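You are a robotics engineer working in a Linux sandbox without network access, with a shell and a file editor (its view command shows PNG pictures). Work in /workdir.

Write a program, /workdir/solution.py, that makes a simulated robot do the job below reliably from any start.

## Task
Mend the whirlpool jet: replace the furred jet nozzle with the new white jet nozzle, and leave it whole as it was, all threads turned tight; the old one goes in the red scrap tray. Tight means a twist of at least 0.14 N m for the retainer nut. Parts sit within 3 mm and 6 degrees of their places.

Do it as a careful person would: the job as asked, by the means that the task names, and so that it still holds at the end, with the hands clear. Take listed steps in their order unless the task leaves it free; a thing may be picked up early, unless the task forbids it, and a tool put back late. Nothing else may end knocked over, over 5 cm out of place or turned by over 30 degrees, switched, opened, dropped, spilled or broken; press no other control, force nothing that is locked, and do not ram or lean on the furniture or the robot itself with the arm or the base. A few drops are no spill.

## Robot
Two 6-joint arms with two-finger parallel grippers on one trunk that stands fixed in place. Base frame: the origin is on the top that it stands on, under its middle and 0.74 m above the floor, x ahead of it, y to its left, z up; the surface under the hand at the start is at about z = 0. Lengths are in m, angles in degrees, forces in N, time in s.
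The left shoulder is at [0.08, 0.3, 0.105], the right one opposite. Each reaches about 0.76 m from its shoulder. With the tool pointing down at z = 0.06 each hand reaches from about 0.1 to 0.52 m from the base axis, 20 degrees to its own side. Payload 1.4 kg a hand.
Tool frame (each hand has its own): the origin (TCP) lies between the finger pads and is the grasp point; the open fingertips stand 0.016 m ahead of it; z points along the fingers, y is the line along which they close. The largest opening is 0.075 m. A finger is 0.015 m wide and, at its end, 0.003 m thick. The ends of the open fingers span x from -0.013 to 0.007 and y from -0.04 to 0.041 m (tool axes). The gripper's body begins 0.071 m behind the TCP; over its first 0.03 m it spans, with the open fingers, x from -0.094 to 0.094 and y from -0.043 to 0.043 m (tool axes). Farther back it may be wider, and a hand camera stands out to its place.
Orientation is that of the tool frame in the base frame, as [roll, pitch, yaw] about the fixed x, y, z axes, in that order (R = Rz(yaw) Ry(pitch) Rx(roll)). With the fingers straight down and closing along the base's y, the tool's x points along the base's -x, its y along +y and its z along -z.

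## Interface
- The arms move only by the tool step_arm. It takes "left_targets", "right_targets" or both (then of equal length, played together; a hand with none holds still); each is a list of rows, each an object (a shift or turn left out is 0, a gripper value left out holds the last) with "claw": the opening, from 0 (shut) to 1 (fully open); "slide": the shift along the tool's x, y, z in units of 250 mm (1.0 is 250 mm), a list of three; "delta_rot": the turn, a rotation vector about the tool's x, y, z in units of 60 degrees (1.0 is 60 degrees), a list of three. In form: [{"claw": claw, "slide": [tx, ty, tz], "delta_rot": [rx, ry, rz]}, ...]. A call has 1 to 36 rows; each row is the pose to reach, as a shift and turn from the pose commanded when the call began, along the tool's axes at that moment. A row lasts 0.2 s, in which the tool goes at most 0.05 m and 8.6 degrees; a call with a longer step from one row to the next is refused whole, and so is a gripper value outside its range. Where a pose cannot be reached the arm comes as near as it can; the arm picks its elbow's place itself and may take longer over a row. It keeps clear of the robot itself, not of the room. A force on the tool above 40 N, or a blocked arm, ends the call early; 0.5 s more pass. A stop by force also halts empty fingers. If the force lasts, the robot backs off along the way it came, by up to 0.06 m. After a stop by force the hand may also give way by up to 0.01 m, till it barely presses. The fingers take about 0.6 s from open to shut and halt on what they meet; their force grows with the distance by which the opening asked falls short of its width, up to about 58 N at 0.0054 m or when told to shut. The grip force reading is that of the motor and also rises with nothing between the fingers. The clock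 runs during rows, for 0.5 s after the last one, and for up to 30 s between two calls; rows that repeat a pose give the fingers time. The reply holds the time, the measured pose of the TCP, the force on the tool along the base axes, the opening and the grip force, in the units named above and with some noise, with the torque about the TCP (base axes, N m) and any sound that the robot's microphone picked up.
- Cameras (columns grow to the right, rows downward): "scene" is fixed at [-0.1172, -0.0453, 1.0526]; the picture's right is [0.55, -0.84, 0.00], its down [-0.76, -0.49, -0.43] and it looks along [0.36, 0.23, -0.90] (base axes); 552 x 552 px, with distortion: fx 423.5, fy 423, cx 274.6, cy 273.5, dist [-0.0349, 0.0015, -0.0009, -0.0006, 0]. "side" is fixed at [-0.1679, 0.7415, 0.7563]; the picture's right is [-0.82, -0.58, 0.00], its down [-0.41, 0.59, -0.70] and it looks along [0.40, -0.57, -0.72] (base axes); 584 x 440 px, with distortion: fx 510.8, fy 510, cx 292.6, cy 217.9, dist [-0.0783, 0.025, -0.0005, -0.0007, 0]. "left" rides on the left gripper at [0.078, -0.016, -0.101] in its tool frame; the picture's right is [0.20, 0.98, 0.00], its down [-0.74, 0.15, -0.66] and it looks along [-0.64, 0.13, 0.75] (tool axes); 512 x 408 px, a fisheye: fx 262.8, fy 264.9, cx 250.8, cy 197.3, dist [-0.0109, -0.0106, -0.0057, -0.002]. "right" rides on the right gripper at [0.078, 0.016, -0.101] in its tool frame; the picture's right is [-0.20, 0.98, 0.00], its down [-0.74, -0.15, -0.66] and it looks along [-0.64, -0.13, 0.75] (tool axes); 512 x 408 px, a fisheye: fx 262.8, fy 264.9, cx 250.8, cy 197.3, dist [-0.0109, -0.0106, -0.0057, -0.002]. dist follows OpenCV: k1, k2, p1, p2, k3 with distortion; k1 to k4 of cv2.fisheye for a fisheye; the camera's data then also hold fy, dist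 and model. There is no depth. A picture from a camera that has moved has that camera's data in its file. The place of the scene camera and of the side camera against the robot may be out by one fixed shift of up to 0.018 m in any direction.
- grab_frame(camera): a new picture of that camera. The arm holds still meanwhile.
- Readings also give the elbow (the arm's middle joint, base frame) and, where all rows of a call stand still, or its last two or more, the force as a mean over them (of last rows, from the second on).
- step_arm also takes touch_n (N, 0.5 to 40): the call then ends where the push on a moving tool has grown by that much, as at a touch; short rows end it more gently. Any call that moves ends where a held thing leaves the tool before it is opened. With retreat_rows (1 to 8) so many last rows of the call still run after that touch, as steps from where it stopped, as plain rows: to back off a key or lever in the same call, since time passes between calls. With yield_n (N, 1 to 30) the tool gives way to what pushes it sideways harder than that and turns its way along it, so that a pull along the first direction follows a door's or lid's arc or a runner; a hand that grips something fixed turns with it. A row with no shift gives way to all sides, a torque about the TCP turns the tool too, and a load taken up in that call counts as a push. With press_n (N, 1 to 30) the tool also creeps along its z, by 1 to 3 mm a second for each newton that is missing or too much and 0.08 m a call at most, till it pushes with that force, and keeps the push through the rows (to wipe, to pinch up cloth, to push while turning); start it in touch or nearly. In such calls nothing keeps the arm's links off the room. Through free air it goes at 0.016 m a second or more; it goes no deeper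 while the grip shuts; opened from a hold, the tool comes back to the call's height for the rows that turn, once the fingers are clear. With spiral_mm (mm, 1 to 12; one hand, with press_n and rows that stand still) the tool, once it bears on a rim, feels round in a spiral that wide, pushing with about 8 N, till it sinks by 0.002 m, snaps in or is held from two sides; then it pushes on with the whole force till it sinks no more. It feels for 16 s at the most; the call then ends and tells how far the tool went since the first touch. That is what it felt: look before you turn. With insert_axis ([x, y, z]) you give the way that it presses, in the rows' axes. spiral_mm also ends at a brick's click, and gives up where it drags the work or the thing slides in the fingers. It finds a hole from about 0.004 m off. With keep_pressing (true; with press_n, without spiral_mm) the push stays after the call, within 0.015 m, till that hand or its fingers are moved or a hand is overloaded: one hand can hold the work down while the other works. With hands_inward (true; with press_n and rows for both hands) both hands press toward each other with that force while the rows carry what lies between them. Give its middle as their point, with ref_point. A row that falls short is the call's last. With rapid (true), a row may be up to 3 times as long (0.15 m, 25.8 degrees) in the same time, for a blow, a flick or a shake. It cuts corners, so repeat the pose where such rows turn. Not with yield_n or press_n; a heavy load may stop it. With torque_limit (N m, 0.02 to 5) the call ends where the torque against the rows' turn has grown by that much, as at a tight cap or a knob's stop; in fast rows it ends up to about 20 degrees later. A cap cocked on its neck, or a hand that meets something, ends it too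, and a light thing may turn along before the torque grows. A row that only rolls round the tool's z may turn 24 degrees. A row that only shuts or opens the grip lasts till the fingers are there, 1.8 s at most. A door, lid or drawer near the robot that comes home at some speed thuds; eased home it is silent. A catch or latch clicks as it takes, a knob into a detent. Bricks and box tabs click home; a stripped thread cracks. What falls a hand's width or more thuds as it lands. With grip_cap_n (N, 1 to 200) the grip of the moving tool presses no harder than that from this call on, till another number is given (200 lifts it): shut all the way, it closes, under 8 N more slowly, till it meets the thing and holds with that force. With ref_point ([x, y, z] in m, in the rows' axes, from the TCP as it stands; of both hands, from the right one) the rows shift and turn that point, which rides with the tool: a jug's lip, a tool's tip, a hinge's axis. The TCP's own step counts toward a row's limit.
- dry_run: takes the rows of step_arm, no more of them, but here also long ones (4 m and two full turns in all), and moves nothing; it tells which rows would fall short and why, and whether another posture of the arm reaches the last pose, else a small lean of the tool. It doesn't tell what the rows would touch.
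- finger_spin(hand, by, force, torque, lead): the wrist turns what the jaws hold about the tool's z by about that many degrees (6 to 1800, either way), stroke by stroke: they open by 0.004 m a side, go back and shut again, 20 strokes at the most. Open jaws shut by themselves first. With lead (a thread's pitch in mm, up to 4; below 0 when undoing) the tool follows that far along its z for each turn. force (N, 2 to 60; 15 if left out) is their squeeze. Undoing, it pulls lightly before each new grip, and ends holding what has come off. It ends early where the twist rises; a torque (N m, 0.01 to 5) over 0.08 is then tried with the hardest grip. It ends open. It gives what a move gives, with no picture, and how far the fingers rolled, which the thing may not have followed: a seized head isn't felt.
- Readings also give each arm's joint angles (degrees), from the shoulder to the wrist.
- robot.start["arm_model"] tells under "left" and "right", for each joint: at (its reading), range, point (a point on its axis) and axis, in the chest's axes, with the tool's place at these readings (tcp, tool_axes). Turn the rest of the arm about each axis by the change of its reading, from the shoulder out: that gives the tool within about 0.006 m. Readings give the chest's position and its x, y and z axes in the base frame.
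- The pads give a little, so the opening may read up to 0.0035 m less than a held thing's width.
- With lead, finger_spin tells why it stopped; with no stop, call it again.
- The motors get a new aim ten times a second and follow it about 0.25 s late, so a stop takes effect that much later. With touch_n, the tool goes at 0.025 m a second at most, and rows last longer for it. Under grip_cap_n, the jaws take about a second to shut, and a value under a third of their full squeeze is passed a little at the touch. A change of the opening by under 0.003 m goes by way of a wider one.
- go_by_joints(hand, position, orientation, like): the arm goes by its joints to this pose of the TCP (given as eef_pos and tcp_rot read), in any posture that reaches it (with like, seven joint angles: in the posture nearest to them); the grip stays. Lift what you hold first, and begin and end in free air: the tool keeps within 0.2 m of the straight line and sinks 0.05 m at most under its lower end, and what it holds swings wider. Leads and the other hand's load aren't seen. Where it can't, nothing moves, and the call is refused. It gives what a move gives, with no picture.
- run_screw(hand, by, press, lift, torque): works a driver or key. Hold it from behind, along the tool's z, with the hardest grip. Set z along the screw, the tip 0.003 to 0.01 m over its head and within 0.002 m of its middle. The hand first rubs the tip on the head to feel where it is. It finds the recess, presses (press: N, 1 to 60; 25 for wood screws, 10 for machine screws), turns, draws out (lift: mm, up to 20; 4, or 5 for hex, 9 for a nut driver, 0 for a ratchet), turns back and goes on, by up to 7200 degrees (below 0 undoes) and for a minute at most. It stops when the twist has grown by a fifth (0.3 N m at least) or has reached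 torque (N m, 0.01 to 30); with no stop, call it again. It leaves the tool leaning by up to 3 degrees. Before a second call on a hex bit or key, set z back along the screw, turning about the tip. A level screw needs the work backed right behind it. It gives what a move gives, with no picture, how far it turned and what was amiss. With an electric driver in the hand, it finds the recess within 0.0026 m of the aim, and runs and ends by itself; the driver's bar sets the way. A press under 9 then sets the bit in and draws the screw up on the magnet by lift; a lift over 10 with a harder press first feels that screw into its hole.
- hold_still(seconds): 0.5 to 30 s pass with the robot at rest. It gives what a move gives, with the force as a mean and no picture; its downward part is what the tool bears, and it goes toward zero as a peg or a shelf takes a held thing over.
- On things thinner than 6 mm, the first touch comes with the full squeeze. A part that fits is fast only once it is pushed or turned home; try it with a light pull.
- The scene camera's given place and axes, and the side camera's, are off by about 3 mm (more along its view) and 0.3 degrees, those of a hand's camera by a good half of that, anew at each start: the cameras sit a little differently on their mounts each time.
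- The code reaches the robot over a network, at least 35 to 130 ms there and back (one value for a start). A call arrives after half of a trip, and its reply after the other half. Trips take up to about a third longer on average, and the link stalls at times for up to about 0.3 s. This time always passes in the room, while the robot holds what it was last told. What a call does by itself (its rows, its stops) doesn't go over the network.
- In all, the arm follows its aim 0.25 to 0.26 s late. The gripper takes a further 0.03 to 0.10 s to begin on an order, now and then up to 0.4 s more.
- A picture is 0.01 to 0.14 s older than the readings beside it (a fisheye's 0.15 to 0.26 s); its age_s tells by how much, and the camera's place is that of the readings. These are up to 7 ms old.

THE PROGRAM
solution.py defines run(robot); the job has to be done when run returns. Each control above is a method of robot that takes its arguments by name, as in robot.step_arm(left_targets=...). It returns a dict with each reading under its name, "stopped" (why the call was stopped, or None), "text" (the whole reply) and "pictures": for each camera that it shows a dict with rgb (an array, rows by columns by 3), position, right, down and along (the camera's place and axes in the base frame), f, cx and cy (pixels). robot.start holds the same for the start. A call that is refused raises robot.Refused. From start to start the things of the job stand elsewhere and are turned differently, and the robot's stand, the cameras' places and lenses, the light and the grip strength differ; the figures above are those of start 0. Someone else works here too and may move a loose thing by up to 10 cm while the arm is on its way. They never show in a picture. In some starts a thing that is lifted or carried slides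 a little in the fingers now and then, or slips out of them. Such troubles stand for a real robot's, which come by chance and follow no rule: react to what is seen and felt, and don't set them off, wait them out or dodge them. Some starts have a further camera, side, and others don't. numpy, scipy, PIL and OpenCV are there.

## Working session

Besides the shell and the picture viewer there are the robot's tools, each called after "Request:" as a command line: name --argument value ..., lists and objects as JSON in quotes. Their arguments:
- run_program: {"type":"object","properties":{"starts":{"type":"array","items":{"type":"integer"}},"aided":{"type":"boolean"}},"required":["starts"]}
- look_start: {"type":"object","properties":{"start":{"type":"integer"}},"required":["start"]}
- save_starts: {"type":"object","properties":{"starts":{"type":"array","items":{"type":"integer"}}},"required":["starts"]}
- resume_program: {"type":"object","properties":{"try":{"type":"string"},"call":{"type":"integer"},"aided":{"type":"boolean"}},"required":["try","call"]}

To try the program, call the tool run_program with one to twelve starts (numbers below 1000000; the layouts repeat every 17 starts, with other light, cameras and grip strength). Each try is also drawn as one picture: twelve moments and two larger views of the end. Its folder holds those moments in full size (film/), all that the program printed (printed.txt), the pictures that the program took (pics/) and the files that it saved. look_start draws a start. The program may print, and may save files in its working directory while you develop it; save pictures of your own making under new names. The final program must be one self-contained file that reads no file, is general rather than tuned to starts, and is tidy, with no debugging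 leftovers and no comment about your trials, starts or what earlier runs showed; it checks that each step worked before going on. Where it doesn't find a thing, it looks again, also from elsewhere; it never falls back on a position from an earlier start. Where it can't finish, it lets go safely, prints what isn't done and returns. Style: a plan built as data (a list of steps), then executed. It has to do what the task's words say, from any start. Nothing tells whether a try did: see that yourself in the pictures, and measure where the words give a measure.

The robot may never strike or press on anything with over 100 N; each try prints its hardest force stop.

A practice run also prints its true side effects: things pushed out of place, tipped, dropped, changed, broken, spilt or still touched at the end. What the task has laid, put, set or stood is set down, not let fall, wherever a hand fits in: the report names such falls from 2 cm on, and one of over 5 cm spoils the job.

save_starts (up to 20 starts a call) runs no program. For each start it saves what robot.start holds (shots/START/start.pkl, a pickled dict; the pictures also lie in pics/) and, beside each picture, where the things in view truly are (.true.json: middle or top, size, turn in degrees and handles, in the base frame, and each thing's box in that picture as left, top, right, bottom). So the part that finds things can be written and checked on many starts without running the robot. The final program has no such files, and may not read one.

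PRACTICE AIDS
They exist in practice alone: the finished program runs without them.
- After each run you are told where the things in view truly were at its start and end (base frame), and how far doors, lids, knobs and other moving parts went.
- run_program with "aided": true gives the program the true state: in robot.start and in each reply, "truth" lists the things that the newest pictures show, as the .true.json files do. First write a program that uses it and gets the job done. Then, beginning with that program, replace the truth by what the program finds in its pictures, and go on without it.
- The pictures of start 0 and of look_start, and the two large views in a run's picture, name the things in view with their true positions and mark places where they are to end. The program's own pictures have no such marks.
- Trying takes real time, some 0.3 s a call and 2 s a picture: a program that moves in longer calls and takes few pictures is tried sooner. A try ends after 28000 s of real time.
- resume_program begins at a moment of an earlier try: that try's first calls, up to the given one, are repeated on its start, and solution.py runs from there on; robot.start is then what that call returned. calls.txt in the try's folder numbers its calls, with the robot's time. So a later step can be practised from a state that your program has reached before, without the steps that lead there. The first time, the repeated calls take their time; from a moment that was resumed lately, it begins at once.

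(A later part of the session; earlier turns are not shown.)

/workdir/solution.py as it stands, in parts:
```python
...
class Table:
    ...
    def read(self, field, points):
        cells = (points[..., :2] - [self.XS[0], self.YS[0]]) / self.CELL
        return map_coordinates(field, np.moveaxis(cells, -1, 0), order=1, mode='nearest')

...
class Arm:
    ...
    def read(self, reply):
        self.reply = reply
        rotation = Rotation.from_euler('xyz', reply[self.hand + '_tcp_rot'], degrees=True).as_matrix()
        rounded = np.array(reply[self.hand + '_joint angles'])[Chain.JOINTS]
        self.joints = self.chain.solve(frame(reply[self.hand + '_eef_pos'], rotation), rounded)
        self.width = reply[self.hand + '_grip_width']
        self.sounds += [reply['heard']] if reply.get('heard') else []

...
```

View /workdir/v/a.png

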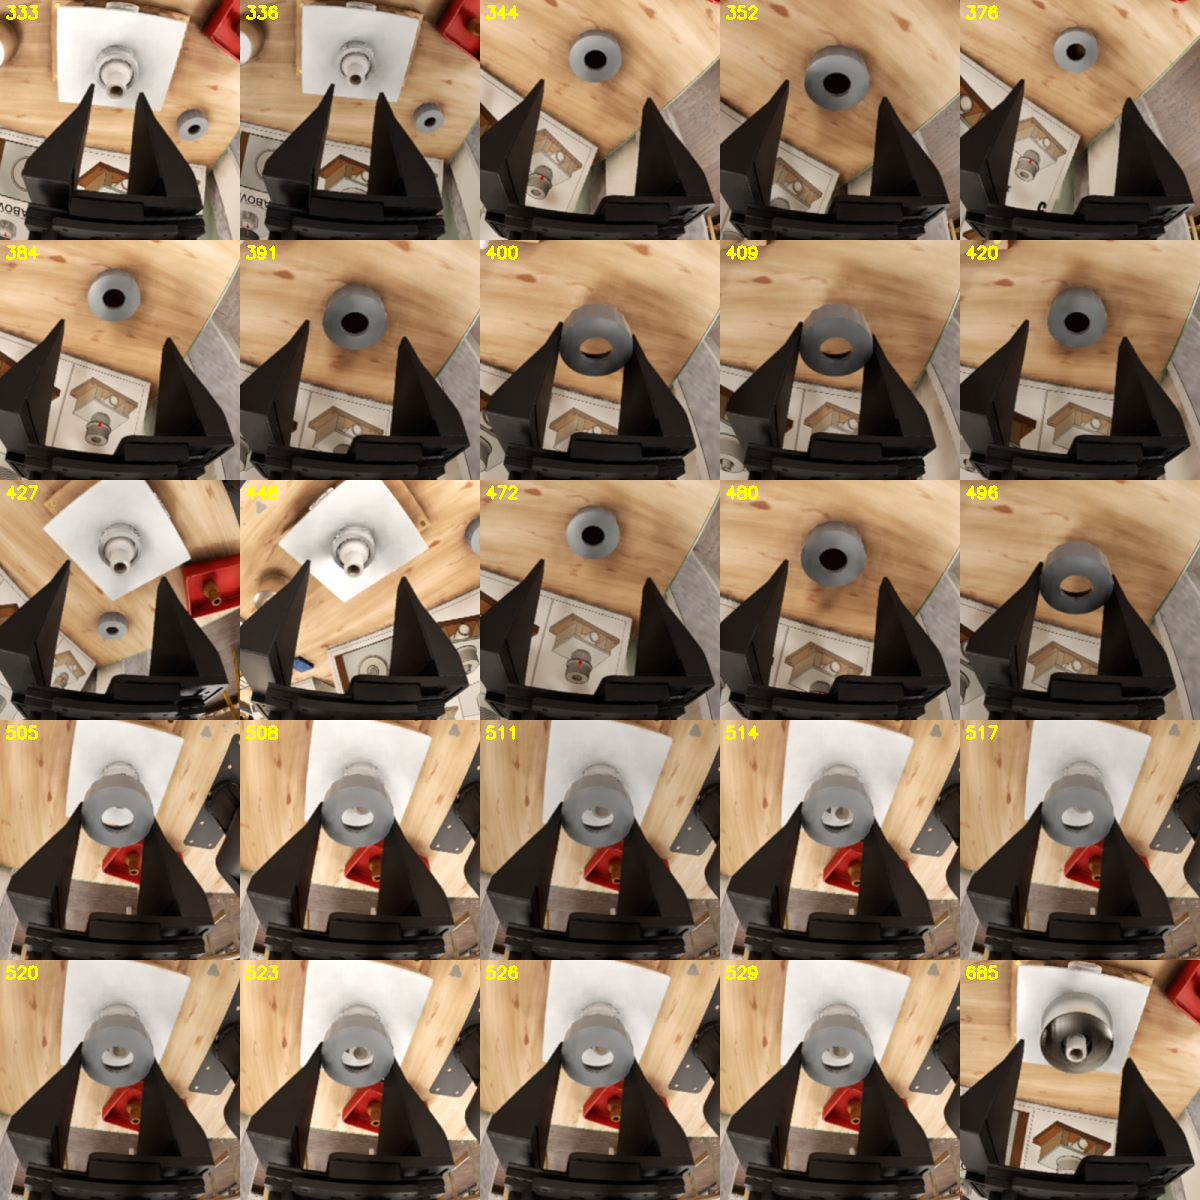

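Request:
run_program --starts '[126,127,128,129,130,131,132,133,134]' --aided false

```text
start 126: the program ran to its end; ended at 690 s after 575 calls; force stops 0; side effects: none; picture: runs/044_start126/film.png
truly, at the start (base frame, m): white jet nozzle middle [0.349, 0.127, 0.018], turned 0.0 degrees; retainer nut middle [0.28, 0.137, 0.074], turned -90.0 degrees; chrome trim ring middle [0.28, 0.137, 0.073], turned -90.0 degrees; furred jet nozzle middle [0.28, 0.137, 0.083], turned -90.0 degrees; jet scrap top [0.26, 0.284, 0.004], turned -94.0 degrees; red scrap tray middle [0.26, 0.284, 0.013], turned -94.0 degrees; white mosaic tile middle [0.358, -0.238, 0.006], turned -87.0 degrees; green mosaic tile middle [0.438, -0.238, 0.006], turned -88.0 degrees; green mosaic tile middle [0.278, -0.238, 0.006], turned -95.0 degrees; blue mosaic tile middle [0.358, -0.153, 0.006], turned -86.0 degrees; blue mosaic tile middle [0.438, -0.153, 0.006], turned -92.0 degrees; drain leaflet middle [0.594, -0.393, 0.133], turned -90.0 degrees; white mosaic tile middle [0.278, -0.153, 0.006], turned -93.0 degrees; drain cover middle [0.41, -0.483, 0.004], turned -90.0 degrees; spacer block middle [0.195, -0.253, 0.007], turned 0.0 degrees; spacer block middle [0.195, -0.353, 0.007], turned 0.0 degrees
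truly, at the end (base frame, m): white jet nozzle middle [0.28, 0.137, 0.083], turned -7.0 degrees; retainer nut middle [0.28, 0.137, 0.074], turned 144.0 degrees; chrome trim ring middle [0.28, 0.137, 0.073], turned -99.0 degrees; furred jet nozzle middle [0.261, 0.284, 0.022], turned -56.0 degrees; jet scrap top [0.26, 0.284, 0.004], turned -94.0 degrees; white mosaic tile middle [0.358, -0.238, 0.006], turned -87.0 degrees; green mosaic tile middle [0.438, -0.238, 0.006], turned -88.0 degrees; green mosaic tile middle [0.278, -0.238, 0.006], turned -95.0 degrees; blue mosaic tile middle [0.358, -0.153, 0.006], turned -86.0 degrees; blue mosaic tile middle [0.438, -0.153, 0.006], turned -92.0 degrees; red scrap tray middle [0.26, 0.284, 0.013], turned -94.0 degrees; white mosaic tile middle [0.278, -0.153, 0.006], turned -93.0 degrees; drain leaflet middle [0.594, -0.393, 0.133], turned -90.0 degrees; drain cover middle [0.41, -0.483, 0.004], turned -90.0 degrees; spacer block middle [0.195, -0.253, 0.007], turned 0.0 degrees; jet leaflet middle [0.506, 0.12, 0.133], turned -81.0 degrees

start 127: the program ran to its end; ended at 629 s after 515 calls; force stops 0; side effects: none; picture: runs/044_start127/film.png
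truly, at the start (base frame, m): white jet nozzle middle [0.252, 0.084, 0.018], turned -63.0 degrees; chrome trim ring middle [0.23, 0.287, 0.073], turned -90.0 degrees; furred jet nozzle middle [0.23, 0.287, 0.083], turned -90.0 degrees; jet scrap top [0.225, 0.439, 0.004], turned -74.0 degrees; jet leaflet middle [0.5, 0.282, 0.133], turned -80.0 degrees; drain cover middle [0.36, -0.333, 0.004], turned -90.0 degrees; drain leaflet middle [0.544, -0.243, 0.133], turned -90.0 degrees; green mosaic tile middle [0.388, -0.088, 0.006], turned -88.0 degrees; white mosaic tile middle [0.308, -0.088, 0.006], turned -87.0 degrees; red scrap tray middle [0.225, 0.439, 0.013], turned -74.0 degrees; green mosaic tile middle [0.228, -0.088, 0.006], turned -95.0 degrees; spacer block middle [0.145, -0.203, 0.007], turned 0.0 degrees; blue mosaic tile middle [0.388, -0.003, 0.006], turned -92.0 degrees; blue mosaic tile middle [0.308, -0.003, 0.006], turned -86.0 degrees; spacer block middle [0.145, -0.103, 0.007], turned 0.0 degrees; white mosaic tile middle [0.228, -0.003, 0.006], turned -93.0 degrees
truly, at the end (base frame, m): white jet nozzle middle [0.23, 0.287, 0.083], turned -21.0 degrees; retainer nut middle [0.23, 0.287, 0.074], turned -39.0 degrees; chrome trim ring middle [0.23, 0.287, 0.073], turned -90.0 degrees; furred jet nozzle middle [0.248, 0.446, 0.022], turned -121.0 degrees; jet scrap top [0.225, 0.439, 0.004], turned -74.0 degrees; drain cover middle [0.36, -0.333, 0.004], turned -90.0 degrees; drain leaflet middle [0.544, -0.243, 0.133], turned -90.0 degrees; red scrap tray middle [0.225, 0.439, 0.013], turned -74.0 degrees; green mosaic tile middle [0.388, -0.088, 0.006], turned -88.0 degrees; white mosaic tile middle [0.308, -0.088, 0.006], turned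 -87.0 degrees; jet leaflet middle [0.5, 0.282, 0.133], turned -80.0 degrees; green mosaic tile middle [0.228, -0.088, 0.006], turned -95.0 degrees; spacer block middle [0.145, -0.203, 0.007], turned 0.0 degrees; blue mosaic tile middle [0.388, -0.003, 0.006], turned -92.0 degrees; blue mosaic tile middle [0.308, -0.003, 0.006], turned -86.0 degrees; white mosaic tile middle [0.228, -0.003, 0.006], turned -93.0 degrees

start 128: the program ran to its end; ended at 665 s after 526 calls; force stops 0; side effects: none; picture: runs/044_start128/film.png
truly, at the start (base frame, m): white jet nozzle middle [0.141, 0.162, 0.018], turned -163.0 degrees; chrome trim ring middle [0.23, 0.187, 0.073], turned -90.0 degrees; furred jet nozzle middle [0.23, 0.187, 0.083], turned -90.0 degrees; jet scrap top [0.192, 0.364, 0.004], turned -86.0 degrees; drain leaflet middle [0.544, -0.343, 0.133], turned -90.0 degrees; green mosaic tile middle [0.388, -0.188, 0.006], turned -88.0 degrees; jet leaflet middle [0.505, 0.18, 0.133], turned -84.0 degrees; white mosaic tile middle [0.308, -0.188, 0.006], turned -87.0 degrees; drain cover middle [0.36, -0.433, 0.004], turned -90.0 degrees; blue mosaic tile middle [0.388, -0.103, 0.006], turned -92.0 degrees; green mosaic tile middle [0.228, -0.188, 0.006], turned -95.0 degrees; blue mosaic tile middle [0.308, -0.103, 0.006], turned -86.0 degrees; red scrap tray middle [0.192, 0.364, 0.013], turned -86.0 degrees; spacer block middle [0.145, -0.303, 0.007], turned 0.0 degrees; white mosaic tile middle [0.228, -0.103, 0.006], turned -93.0 degrees; hair basket middle [0.15, -0.103, 0.023], turned -90.0 degrees
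truly, at the end (base frame, m): white jet nozzle middle [0.23, 0.187, 0.083], turned -18.0 degrees; retainer nut middle [0.23, 0.187, 0.074], turned -56.0 degrees; chrome trim ring middle [0.23, 0.187, 0.073], turned -91.0 degrees; furred jet nozzle middle [0.189, 0.364, 0.022], turned -83.0 degrees; jet scrap top [0.192, 0.364, 0.004], turned -86.0 degrees; drain leaflet middle [0.544, -0.343, 0.133], turned -90.0 degrees; green mosaic tile middle [0.388, -0.188, 0.006], turned -88.0 degrees; white mosaic tile middle [0.308, -0.188, 0.006], turned -87.0 degrees; drain cover middle [0.36, -0.433, 0.004], turned -90.0 degrees; blue mosaic tile middle [0.388, -0.103, 0.006], turned -92.0 degrees; green mosaic tile middle [0.228, -0.188, 0.006], turned -95.0 degrees; red scrap tray middle [0.192, 0.364, 0.013], turned -86.0 degrees; blue mosaic tile middle [0.308, -0.103, 0.006], turned -86.0 degrees; jet leaflet middle [0.505, 0.18, 0.133], turned -84.0 degrees; spacer block middle [0.145, -0.303, 0.007], turned 0.0 degrees; white mosaic tile middle [0.228, -0.103, 0.006], turned -93.0 degrees

start 129: the program ran to its end; ended at 697 s after 542 calls; force stops 0; side effects: none; picture: runs/044_start129/film.png
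truly, at the start (base frame, m): white jet nozzle middle [0.193, 0.018, 0.018], turned -137.0 degrees; retainer nut middle [0.28, 0.137, 0.074], turned -90.0 degrees; chrome trim ring middle [0.28, 0.137, 0.073], turned -90.0 degrees; furred jet nozzle middle [0.28, 0.137, 0.083], turned -90.0 degrees; jet scrap top [0.241, 0.311, 0.004], turned -95.0 degrees; white mosaic tile middle [0.358, -0.238, 0.006], turned -87.0 degrees; green mosaic tile middle [0.438, -0.238, 0.006], turned -88.0 degrees; green mosaic tile middle [0.278, -0.238, 0.006], turned -95.0 degrees; red scrap tray middle [0.241, 0.311, 0.013], turned -95.0 degrees; blue mosaic tile middle [0.358, -0.153, 0.006], turned -86.0 degrees; blue mosaic tile middle [0.438, -0.153, 0.006], turned -92.0 degrees; drain leaflet middle [0.594, -0.393, 0.133], turned -90.0 degrees; white mosaic tile middle [0.278, -0.153, 0.006], turned -93.0 degrees; jet leaflet middle [0.557, 0.129, 0.133], turned -99.0 degrees; drain cover middle [0.41, -0.483, 0.004], turned -90.0 degrees; spacer block middle [0.195, -0.253, 0.007], turned 0.0 degrees
truly, at the end (base frame, m): white jet nozzle middle [0.28, 0.137, 0.083], turned -110.0 degrees; retainer nut middle [0.28, 0.137, 0.074], turned -22.0 degrees; chrome trim ring middle [0.28, 0.137, 0.073], turned -100.0 degrees; furred jet nozzle middle [0.237, 0.311, 0.022], turned -64.0 degrees; jet scrap top [0.241, 0.311, 0.004], turned -95.0 degrees; white mosaic tile middle [0.358, -0.238, 0.006], turned -87.0 degrees; green mosaic tile middle [0.438, -0.238, 0.006], turned -88.0 degrees; green mosaic tile middle [0.278, -0.238, 0.006], turned -95.0 degrees; blue mosaic tile middle [0.358, -0.153, 0.006], turned -86.0 degrees; blue mosaic tile middle [0.438, -0.153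, 0.006], turned -92.0 degrees; drain leaflet middle [0.594, -0.393, 0.133], turned -90.0 degrees; white mosaic tile middle [0.278, -0.153, 0.006], turned -93.0 degrees; drain cover middle [0.41, -0.483, 0.004], turned -90.0 degrees; red scrap tray middle [0.241, 0.311, 0.013], turned -95.0 degrees; spacer block middle [0.195, -0.253, 0.007], turned 0.0 degrees; spacer block middle [0.195, -0.353, 0.007], turned 0.0 degrees

start 130: the program ran to its end; ended at 636 s after 518 calls; force stops 0; side effects: none; picture: runs/044_start130/film.png
truly, at the start (base frame, m): white jet nozzle middle [0.165, 0.381, 0.018], turned -139.0 degrees; retainer nut middle [0.28, 0.337, 0.074], turned -90.0 degrees; chrome trim ring middle [0.28, 0.337, 0.073], turned -90.0 degrees; furred jet nozzle middle [0.28, 0.337, 0.083], turned -90.0 degrees; jet scrap top [0.2, 0.5, 0.004], turned -79.0 degrees; drain cover middle [0.41, -0.283, 0.004], turned -90.0 degrees; jet leaflet middle [0.582, 0.311, 0.133], turned -86.0 degrees; drain leaflet middle [0.594, -0.193, 0.133], turned -90.0 degrees; spacer block middle [0.195, -0.153, 0.007], turned 0.0 degrees; blue mosaic tile middle [0.358, 0.047, 0.006], turned -86.0 degrees; blue mosaic tile middle [0.438, 0.047, 0.006], turned -92.0 degrees; green mosaic tile middle [0.438, -0.038, 0.006], turned -88.0 degrees; white mosaic tile middle [0.358, -0.038, 0.006], turned -87.0 degrees; white mosaic tile middle [0.278, 0.047, 0.006], turned -93.0 degrees; red scrap tray middle [0.2, 0.5, 0.013], turned -79.0 degrees; green mosaic tile middle [0.278, -0.038, 0.006], turned -95.0 degrees
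truly, at the end (base frame, m): white jet nozzle middle [0.281, 0.337, 0.083], turned 161.0 degrees; retainer nut middle [0.28, 0.337, 0.074], turned 2.0 degrees; chrome trim ring middle [0.28, 0.337, 0.073], turned -95.0 degrees; furred jet nozzle middle [0.176, 0.492, 0.022], turned -151.0 degrees; jet scrap top [0.2, 0.5, 0.004], turned -79.0 degrees; drain cover middle [0.41, -0.283, 0.004], turned -90.0 degrees; drain leaflet middle [0.594, -0.193, 0.133], turned -90.0 degrees; red scrap tray middle [0.2, 0.5, 0.013], turned -79.0 degrees; spacer block middle [0.195, -0.153, 0.007], turned 0.0 degrees; green mosaic tile middle [0.438, -0.038, 0.006], turned -88.0 degrees; white mosaic tile middle [0.358, -0.038, 0.006], turned -87.0 degrees; jet leaflet middle [0.582, 0.311, 0.133], turned -86.0 degrees; green mosaic tile middle [0.278, -0.038, 0.006], turned -95.0 degrees; white mosaic tile middle [0.278, 0.047, 0.006], turned -93.0 degrees; hair basket middle [0.2, 0.047, 0.023], turned -90.0 degrees; spacer block middle [0.195, -0.053, 0.007], turned 0.0 degrees

start 131: the program ran to its end; ended at 654 s after 523 calls; force stops 0; side effects: none; picture: runs/044_start131/film.png
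truly, at the start (base frame, m): white jet nozzle middle [0.194, -0.006, 0.018], turned 42.0 degrees; retainer nut middle [0.23, 0.187, 0.074], turned -90.0 degrees; chrome trim ring middle [0.23, 0.187, 0.073], turned -90.0 degrees; furred jet nozzle middle [0.23, 0.187, 0.083], turned -90.0 degrees; jet scrap top [0.24, 0.34, 0.004], turned -101.0 degrees; red scrap tray middle [0.24, 0.34, 0.013], turned -101.0 degrees; drain leaflet middle [0.544, -0.343, 0.133], turned -90.0 degrees; green mosaic tile middle [0.388, -0.188, 0.006], turned -88.0 degrees; white mosaic tile middle [0.308, -0.188, 0.006], turned -87.0 degrees; drain cover middle [0.36, -0.433, 0.004], turned -90.0 degrees; jet leaflet middle [0.492, 0.183, 0.133], turned -83.0 degrees; blue mosaic tile middle [0.388, -0.103, 0.006], turned -92.0 degrees; green mosaic tile middle [0.228, -0.188, 0.006], turned -95.0 degrees; blue mosaic tile middle [0.308, -0.103, 0.006], turned -86.0 degrees; spacer block middle [0.145, -0.303, 0.007], turned 0.0 degrees; white mosaic tile middle [0.228, -0.103, 0.006], turned -93.0 degrees
truly, at the end (base frame, m): white jet nozzle middle [0.23, 0.188, 0.083], turned 75.0 degrees; retainer nut middle [0.23, 0.187, 0.074], turned 84.0 degrees; chrome trim ring middle [0.23, 0.187, 0.073], turned -90.0 degrees; furred jet nozzle middle [0.238, 0.34, 0.022], turned -34.0 degrees; jet scrap top [0.24, 0.34, 0.004], turned -101.0 degrees; drain leaflet middle [0.544, -0.343, 0.133], turned -90.0 degrees; green mosaic tile middle [0.388, -0.188, 0.006], turned -88.0 degrees; white mosaic tile middle [0.308, -0.188, 0.006], turned -87.0 degrees; drain cover middle [0.36, -0.433, 0.004], turned -90.0 degrees; red scrap tray middle [0.24, 0.34, 0.013], turned -101.0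 degrees; blue mosaic tile middle [0.388, -0.103, 0.006], turned -92.0 degrees; green mosaic tile middle [0.228, -0.188, 0.006], turned -95.0 degrees; blue mosaic tile middle [0.308, -0.103, 0.006], turned -86.0 degrees; jet leaflet middle [0.492, 0.183, 0.133], turned -83.0 degrees; spacer block middle [0.145, -0.303, 0.007], turned 0.0 degrees; white mosaic tile middle [0.228, -0.103, 0.006], turned -93.0 degrees

start 132: the program ran to its end; ended at 643 s after 485 calls; force stops 0; side effects: none; picture: runs/044_start132/film.png
truly, at the start (base frame, m): white jet nozzle middle [0.145, 0.164, 0.018], turned -60.0 degrees; retainer nut middle [0.23, 0.287, 0.074], turned -90.0 degrees; chrome trim ring middle [0.23, 0.287, 0.073], turned -90.0 degrees; furred jet nozzle middle [0.23, 0.287, 0.083], turned -90.0 degrees; jet scrap top [0.171, 0.446, 0.004], turned -97.0 degrees; drain cover middle [0.36, -0.333, 0.004], turned -90.0 degrees; drain leaflet middle [0.544, -0.243, 0.133], turned -90.0 degrees; jet leaflet middle [0.468, 0.277, 0.133], turned -92.0 degrees; red scrap tray middle [0.171, 0.446, 0.013], turned -97.0 degrees; green mosaic tile middle [0.388, -0.088, 0.006], turned -88.0 degrees; white mosaic tile middle [0.308, -0.088, 0.006], turned -87.0 degrees; green mosaic tile middle [0.228, -0.088, 0.006], turned -95.0 degrees; spacer block middle [0.145, -0.203, 0.007], turned 0.0 degrees; blue mosaic tile middle [0.388, -0.003, 0.006], turned -92.0 degrees; blue mosaic tile middle [0.308, -0.003, 0.006], turned -86.0 degrees; white mosaic tile middle [0.228, -0.003, 0.006], turned -93.0 degrees
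truly, at the end (base frame, m): white jet nozzle middle [0.23, 0.287, 0.083], turned 13.0 degrees; retainer nut middle [0.23, 0.287, 0.074], turned -163.0 degrees; chrome trim ring middle [0.23, 0.287, 0.073], turned -90.0 degrees; furred jet nozzle middle [0.188, 0.438, 0.022], turned -128.0 degrees; jet scrap top [0.171, 0.446, 0.004], turned -97.0 degrees; drain cover middle [0.36, -0.333, 0.004], turned -90.0 degrees; drain leaflet middle [0.544, -0.243, 0.133], turned -90.0 degrees; red scrap tray middle [0.171, 0.446, 0.013], turned -97.0 degrees; green mosaic tile middle [0.388, -0.088, 0.006], turned -88.0 degrees; jet leaflet middle [0.468, 0.277, 0.133], turned -92.0 degrees; white mosaic tile middle [0.308, -0.088, 0.006], turned -87.0 degrees; green mosaic tile middle [0.228, -0.088, 0.006], turned -95.0 degrees; spacer block middle [0.145, -0.203, 0.007], turned 0.0 degrees; blue mosaic tile middle [0.388, -0.003, 0.006], turned -92.0 degrees; blue mosaic tile middle [0.308, -0.003, 0.006], turned -86.0 degrees; white mosaic tile middle [0.228, -0.003, 0.006], turned -93.0 degrees

start 133: the program ran to its end; ended at 690 s after 534 calls; force stops 0; side effects: none; picture: runs/044_start133/film.png
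truly, at the start (base frame, m): white jet nozzle middle [0.149, 0.02, 0.018], turned 107.0 degrees; retainer nut middle [0.28, 0.137, 0.074], turned -90.0 degrees; chrome trim ring middle [0.28, 0.137, 0.073], turned -90.0 degrees; furred jet nozzle middle [0.28, 0.137, 0.083], turned -90.0 degrees; jet scrap top [0.243, 0.308, 0.004], turned -78.0 degrees; white mosaic tile middle [0.358, -0.238, 0.006], turned -87.0 degrees; green mosaic tile middle [0.438, -0.238, 0.006], turned -88.0 degrees; green mosaic tile middle [0.278, -0.238, 0.006], turned -95.0 degrees; blue mosaic tile middle [0.358, -0.153, 0.006], turned -86.0 degrees; red scrap tray middle [0.243, 0.308, 0.013], turned -78.0 degrees; blue mosaic tile middle [0.438, -0.153, 0.006], turned -92.0 degrees; drain leaflet middle [0.594, -0.393, 0.133], turned -90.0 degrees; white mosaic tile middle [0.278, -0.153, 0.006], turned -93.0 degrees; drain cover middle [0.41, -0.483, 0.004], turned -90.0 degrees; jet leaflet middle [0.526, 0.098, 0.133], turned -89.0 degrees; spacer block middle [0.195, -0.253, 0.007], turned 0.0 degrees
truly, at the end (base frame, m): white jet nozzle middle [0.281, 0.137, 0.083], turned 142.0 degrees; retainer nut middle [0.28, 0.137, 0.074], turned -21.0 degrees; chrome trim ring middle [0.28, 0.137, 0.073], turned -100.0 degrees; furred jet nozzle middle [0.245, 0.307, 0.022], turned -50.0 degrees; jet scrap top [0.243, 0.308, 0.004], turned -78.0 degrees; white mosaic tile middle [0.358, -0.238, 0.006], turned -87.0 degrees; green mosaic tile middle [0.438, -0.238, 0.006], turned -88.0 degrees; green mosaic tile middle [0.278, -0.238, 0.006], turned -95.0 degrees; blue mosaic tile middle [0.358, -0.153, 0.006], turned -86.0 degrees; blue mosaic tile middle [0.438, -0.153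, 0.006], turned -92.0 degrees; drain leaflet middle [0.594, -0.393, 0.133], turned -90.0 degrees; white mosaic tile middle [0.278, -0.153, 0.006], turned -93.0 degrees; drain cover middle [0.41, -0.483, 0.004], turned -90.0 degrees; red scrap tray middle [0.243, 0.308, 0.013], turned -78.0 degrees; spacer block middle [0.195, -0.253, 0.007], turned 0.0 degrees; spacer block middle [0.195, -0.353, 0.007], turned 0.0 degrees

start 134: the program ran to its end; ended at 687 s after 530 calls; force stops 0; side effects: none; picture: runs/044_start134/film.png
truly, at the start (base frame, m): white jet nozzle middle [0.265, 0.009, 0.018], turned 176.0 degrees; retainer nut middle [0.28, 0.137, 0.074], turned -90.0 degrees; chrome trim ring middle [0.28, 0.137, 0.073], turned -90.0 degrees; furred jet nozzle middle [0.28, 0.137, 0.083], turned -90.0 degrees; jet scrap top [0.235, 0.286, 0.004], turned -59.0 degrees; white mosaic tile middle [0.358, -0.238, 0.006], turned -87.0 degrees; green mosaic tile middle [0.438, -0.238, 0.006], turned -88.0 degrees; green mosaic tile middle [0.278, -0.238, 0.006], turned -95.0 degrees; blue mosaic tile middle [0.358, -0.153, 0.006], turned -86.0 degrees; blue mosaic tile middle [0.438, -0.153, 0.006], turned -92.0 degrees; jet leaflet middle [0.515, 0.136, 0.133], turned -88.0 degrees; red scrap tray middle [0.235, 0.286, 0.013], turned -59.0 degrees; drain leaflet middle [0.594, -0.393, 0.133], turned -90.0 degrees; white mosaic tile middle [0.278, -0.153, 0.006], turned -93.0 degrees; drain cover middle [0.41, -0.483, 0.004], turned -90.0 degrees; spacer block middle [0.195, -0.253, 0.007], turned 0.0 degrees
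truly, at the end (base frame, m): white jet nozzle middle [0.279, 0.137, 0.083], turned -165.0 degrees; retainer nut middle [0.28, 0.137, 0.074], turned -27.0 degrees; chrome trim ring middle [0.28, 0.137, 0.073], turned -112.0 degrees; furred jet nozzle middle [0.233, 0.287, 0.022], turned -46.0 degrees; jet scrap top [0.235, 0.286, 0.004], turned -59.0 degrees; white mosaic tile middle [0.358, -0.238, 0.006], turned -87.0 degrees; green mosaic tile middle [0.438, -0.238, 0.006], turned -88.0 degrees; green mosaic tile middle [0.278, -0.238, 0.006], turned -95.0 degrees; blue mosaic tile middle [0.358, -0.153, 0.006], turned -86.0 degrees; blue mosaic tile middle [0.438, -0.153, 0.006], turned -92.0 degrees; drain leaflet middle [0.594, -0.393, 0.133], turned -90.0 degrees; red scrap tray middle [0.235, 0.286, 0.013], turned -59.0 degrees; white mosaic tile middle [0.278, -0.153, 0.006], turned -93.0 degrees; drain cover middle [0.41, -0.483, 0.004], turned -90.0 degrees; jet leaflet middle [0.515, 0.136, 0.133], turned -88.0 degrees; spacer block middle [0.195, -0.253, 0.007], turned 0.0 degrees
```

```bash
cd /workdir; for d in runs/044_start*; do echo "$d: $(cat $d/printed.txt 2>/dev/null| tr '\n' '|') $(cmp solution.py $d/solution.py && echo same)"; done; cat src/p*.py | cmp - solution.py && echo tidy; grep -n -i "truth\|open(\|pickle\|debug\|TODO" solution.py; python3 - <<'E'
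import ast,re
s=open('/workdir/solution.py').read(); t=ast.parse(s)
names=[n.name for n in ast.walk(t) if isinstance(n,(ast.FunctionDef,ast.ClassDef))]+[x.id for n in ast.walk(t) if isinstance(n,ast.Assign) for tg in n.targets for x in ast.walk(tg) if isinstance(x,ast.Name) and x.id.isupper()]
print([n for n in set(names) if len(re.findall(r'\b'+n+r'\b',s))<2 and not n.startswith('__')])
E
grep -n "grab_frame" runs/044_start126/calls.txt | tail -12
```

```text
runs/044_start126:  same
runs/044_start127:  same
runs/044_start128:  same
runs/044_start129:  same
runs/044_start130:  same
runs/044_start131:  same
runs/044_start132:  same
runs/044_start133:  same
runs/044_start134:  same
tidy
[]
519:519 640.7 s grab_frame
527:527 647.9 s grab_frame
530:530 651.1 s grab_frame
533:533 653.3 s grab_frame
536:536 655.5 s grab_frame
539:539 658.0 s grab_frame
542:542 660.4 s grab_frame
545:545 662.5 s grab_frame
548:548 664.9 s grab_frame
551:551 667.2 s grab_frame
554:554 669.3 s grab_frame
573:573 687.4 s grab_frame
```

```bash
cd /workdir; cp solution.py dev/final_solution.py; python3 - <<'E'
rows=[l.split() for l in open('/workdir/runs/044_start126/calls.txt')]
g=[int(r[0]) for r in rows if r[3]=='grab_frame']
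gaps=[(a,b) for a,b in zip(g,g[1:]) if b-a>40]; print(gaps)
b=gaps[-1][1]
for r in rows[b-10:b]: print(r)
E
cat > solution.py <<'E'
import numpy as np


def run(robot):
    def show(tag, r):
        print(tag, 'yaw', r['left_tcp_rot'][2], 'Tz', r['left_torque'][2], 'w', r['left_grip_width'], r['stopped'])

    def roll(deg, claw):
        row = {'claw': claw, 'delta_rot': [0, 0, deg / 60]}
        return robot.step_arm(left_targets=[row] * 3)

    show('as tightened', robot.start)
    for k in range(14):
        show('undo held', roll(-2.0, 0.0))
    show('open', robot.step_arm(left_targets=[{'claw': 0.9}] * 4))
    for k in range(3):
        show('undo free', roll(-3.0, 0.9))
    for k in range(3):
        show('do free', roll(3.0, 0.9))
E
```

```text
[(118, 203), (400, 490)]
['481', '608.2', 's', 'step_arm']
['482', '608.2', 's', 'dry_run']
['483', '609.8', 's', 'step_arm']
['484', '609.8', 's', 'dry_run']
['485', '611.4', 's', 'step_arm']
['486', '612.4', 's', 'step_arm']
['487', '613.7', 's', 'step_arm']
['488', '613.8', 's', 'dry_run']
['489', '615.8', 's', 'step_arm']
['490', '615.8', 's', 'grab_frame']
```

Request:
resume_program --try "044_start126" --call 485 --aided false

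```text
start 126: the program ran to its end; ended at 636 s after 21 calls; force stops 0; side effects: none; picture: runs/045_start126/film.png
truly, at the start (base frame, m): white jet nozzle middle [0.349, 0.127, 0.018], turned 0.0 degrees; retainer nut middle [0.28, 0.137, 0.074], turned -90.0 degrees; chrome trim ring middle [0.28, 0.137, 0.073], turned -90.0 degrees; furred jet nozzle middle [0.28, 0.137, 0.083], turned -90.0 degrees; jet scrap top [0.26, 0.284, 0.004], turned -94.0 degrees; red scrap tray middle [0.26, 0.284, 0.013], turned -94.0 degrees; white mosaic tile middle [0.358, -0.238, 0.006], turned -87.0 degrees; green mosaic tile middle [0.438, -0.238, 0.006], turned -88.0 degrees; green mosaic tile middle [0.278, -0.238, 0.006], turned -95.0 degrees; blue mosaic tile middle [0.358, -0.153, 0.006], turned -86.0 degrees; blue mosaic tile middle [0.438, -0.153, 0.006], turned -92.0 degrees; drain leaflet middle [0.594, -0.393, 0.133], turned -90.0 degrees; white mosaic tile middle [0.278, -0.153, 0.006], turned -93.0 degrees; drain cover middle [0.41, -0.483, 0.004], turned -90.0 degrees; spacer block middle [0.195, -0.253, 0.007], turned 0.0 degrees; spacer block middle [0.195, -0.353, 0.007], turned 0.0 degrees
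truly, at the end (base frame, m): white jet nozzle middle [0.28, 0.137, 0.083], turned -7.0 degrees; retainer nut middle [0.28, 0.137, 0.074], turned 166.0 degrees; chrome trim ring middle [0.146, 0.141, 0.017], turned -146.0 degrees; furred jet nozzle middle [0.261, 0.284, 0.022], turned -56.0 degrees; jet scrap top [0.26, 0.284, 0.004], turned -94.0 degrees; white mosaic tile middle [0.358, -0.238, 0.006], turned -87.0 degrees; green mosaic tile middle [0.438, -0.238, 0.006], turned -88.0 degrees; red scrap tray middle [0.26, 0.284, 0.013], turned -94.0 degrees; green mosaic tile middle [0.278, -0.238, 0.006], turned -95.0 degrees; blue mosaic tile middle [0.358, -0.153, 0.006], turned -86.0 degrees; blue mosaic tile middle [0.438, -0.153, 0.006], turned -92.0 degrees; white mosaic tile middle [0.278, -0.153, 0.006], turned -93.0 degrees; drain leaflet middle [0.594, -0.393, 0.133], turned -90.0 degrees; jet leaflet middle [0.506, 0.12, 0.133], turned -81.0 degrees; drain cover middle [0.41, -0.483, 0.004], turned -90.0 degrees; spacer block middle [0.195, -0.253, 0.007], turned 0.0 degrees
as tightened yaw 163.4 Tz 0.45 w 0.0466 None
undo held yaw 163.5 Tz 0.22 w 0.0466 None
undo held yaw 163.9 Tz -0.02 w 0.0466 None
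undo held yaw 164.1 Tz -0.28 w 0.0466 None
undo held yaw 165.2 Tz -0.34 w 0.0467 None
undo held yaw 166.9 Tz -0.31 w 0.0467 None
undo held yaw 168.9 Tz -0.34 w 0.0467 None
undo held yaw 171.1 Tz -0.31 w 0.0467 None
undo held yaw 173.1 Tz -0.33 w 0.0467 None
undo held yaw 175.5 Tz -0.27 w 0.0467 None
undo held yaw 177.6 Tz -0.25 w 0.0467 None
undo held yaw 179.6 Tz -0.23 w 0.0467 None
undo held yaw -178.2 Tz -0.24 w 0.0467 None
undo held yaw -176.2 Tz -0.19 w 0.0467 None
undo held yaw -174.2 Tz -0.22 w 0.0467 None
open yaw -172.5 Tz -0.07 w 0.0677 None
undo free yaw -169.7 Tz -0.06 w 0.0677 None
undo free yaw -167.1 Tz -0.08 w 0.0677 None
undo free yaw -164.0 Tz -0.06 w 0.0677 None
do free yaw -165.5 Tz 0.07 w 0.0677 None
do free yaw -168.3 Tz 0.04 w 0.0677 None
do free yaw -171.1 Tz 0.03 w 0.0677 None
```

```bash
cd /workdir; cp dev/final_solution.py solution.py; cmp solution.py runs/044_start126/solution.py && echo restored
```

```text
restored
```

```bash
cd /workdir; cmp solution.py runs/044_start134/solution.py && cmp solution.py runs/042_start109/solution.py && echo "solution.py is the validated file"; wc -l solution.py; tail -42 solution.py
```

```text
solution.py is the validated file
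1899 solution.py
        self.arm.opening = FULL_OPENING
        self.rise(max(0, SURVEY_HEIGHT - self.arm.pose[2, 3]))


# ---------------------------------------------------------------- the plan

PLAN = [
    ('find the jet', Job.find_jet),
    ('survey the bench', Job.survey),
    ('find the scrap tray', Job.find_tray),
    ('find the white nozzle', Job.find_spare, WHITE),
    ('pull the trim ring off', Job.pull_off, RING),
    ('put the trim ring aside', Job.put_aside, RING),
    ('unscrew the retainer nut', Job.unscrew, NUT),
    ('put the retainer nut aside', Job.put_aside, NUT),
    ('take the furred nozzle out', Job.pull_off, FURRED),
    ('put the furred nozzle in the scrap tray', Job.scrap, FURRED),
    ('seat the white nozzle', Job.seat, WHITE),
    ('screw the retainer nut on tight', Job.screw_on, NUT),
    ('snap the trim ring on', Job.snap_on, RING),
    ('stand clear', Job.stand_clear),
]


def attempt(job, title, step, *parts):
    for _ in range(ATTEMPTS):
        try:
            step(job, *parts)
            return True
        except (Trouble, job.robot.Refused) as trouble:
            print(f'{title}: {trouble}')
            job.back_off()
    return False


def run(robot):
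    job = Job(robot)
    for index, entry in enumerate(PLAN):
        if not attempt(job, *entry):
            job.give_up()
            print('not done: ' + '; '.join(title for title, *_ in PLAN[index:]))
            return
```

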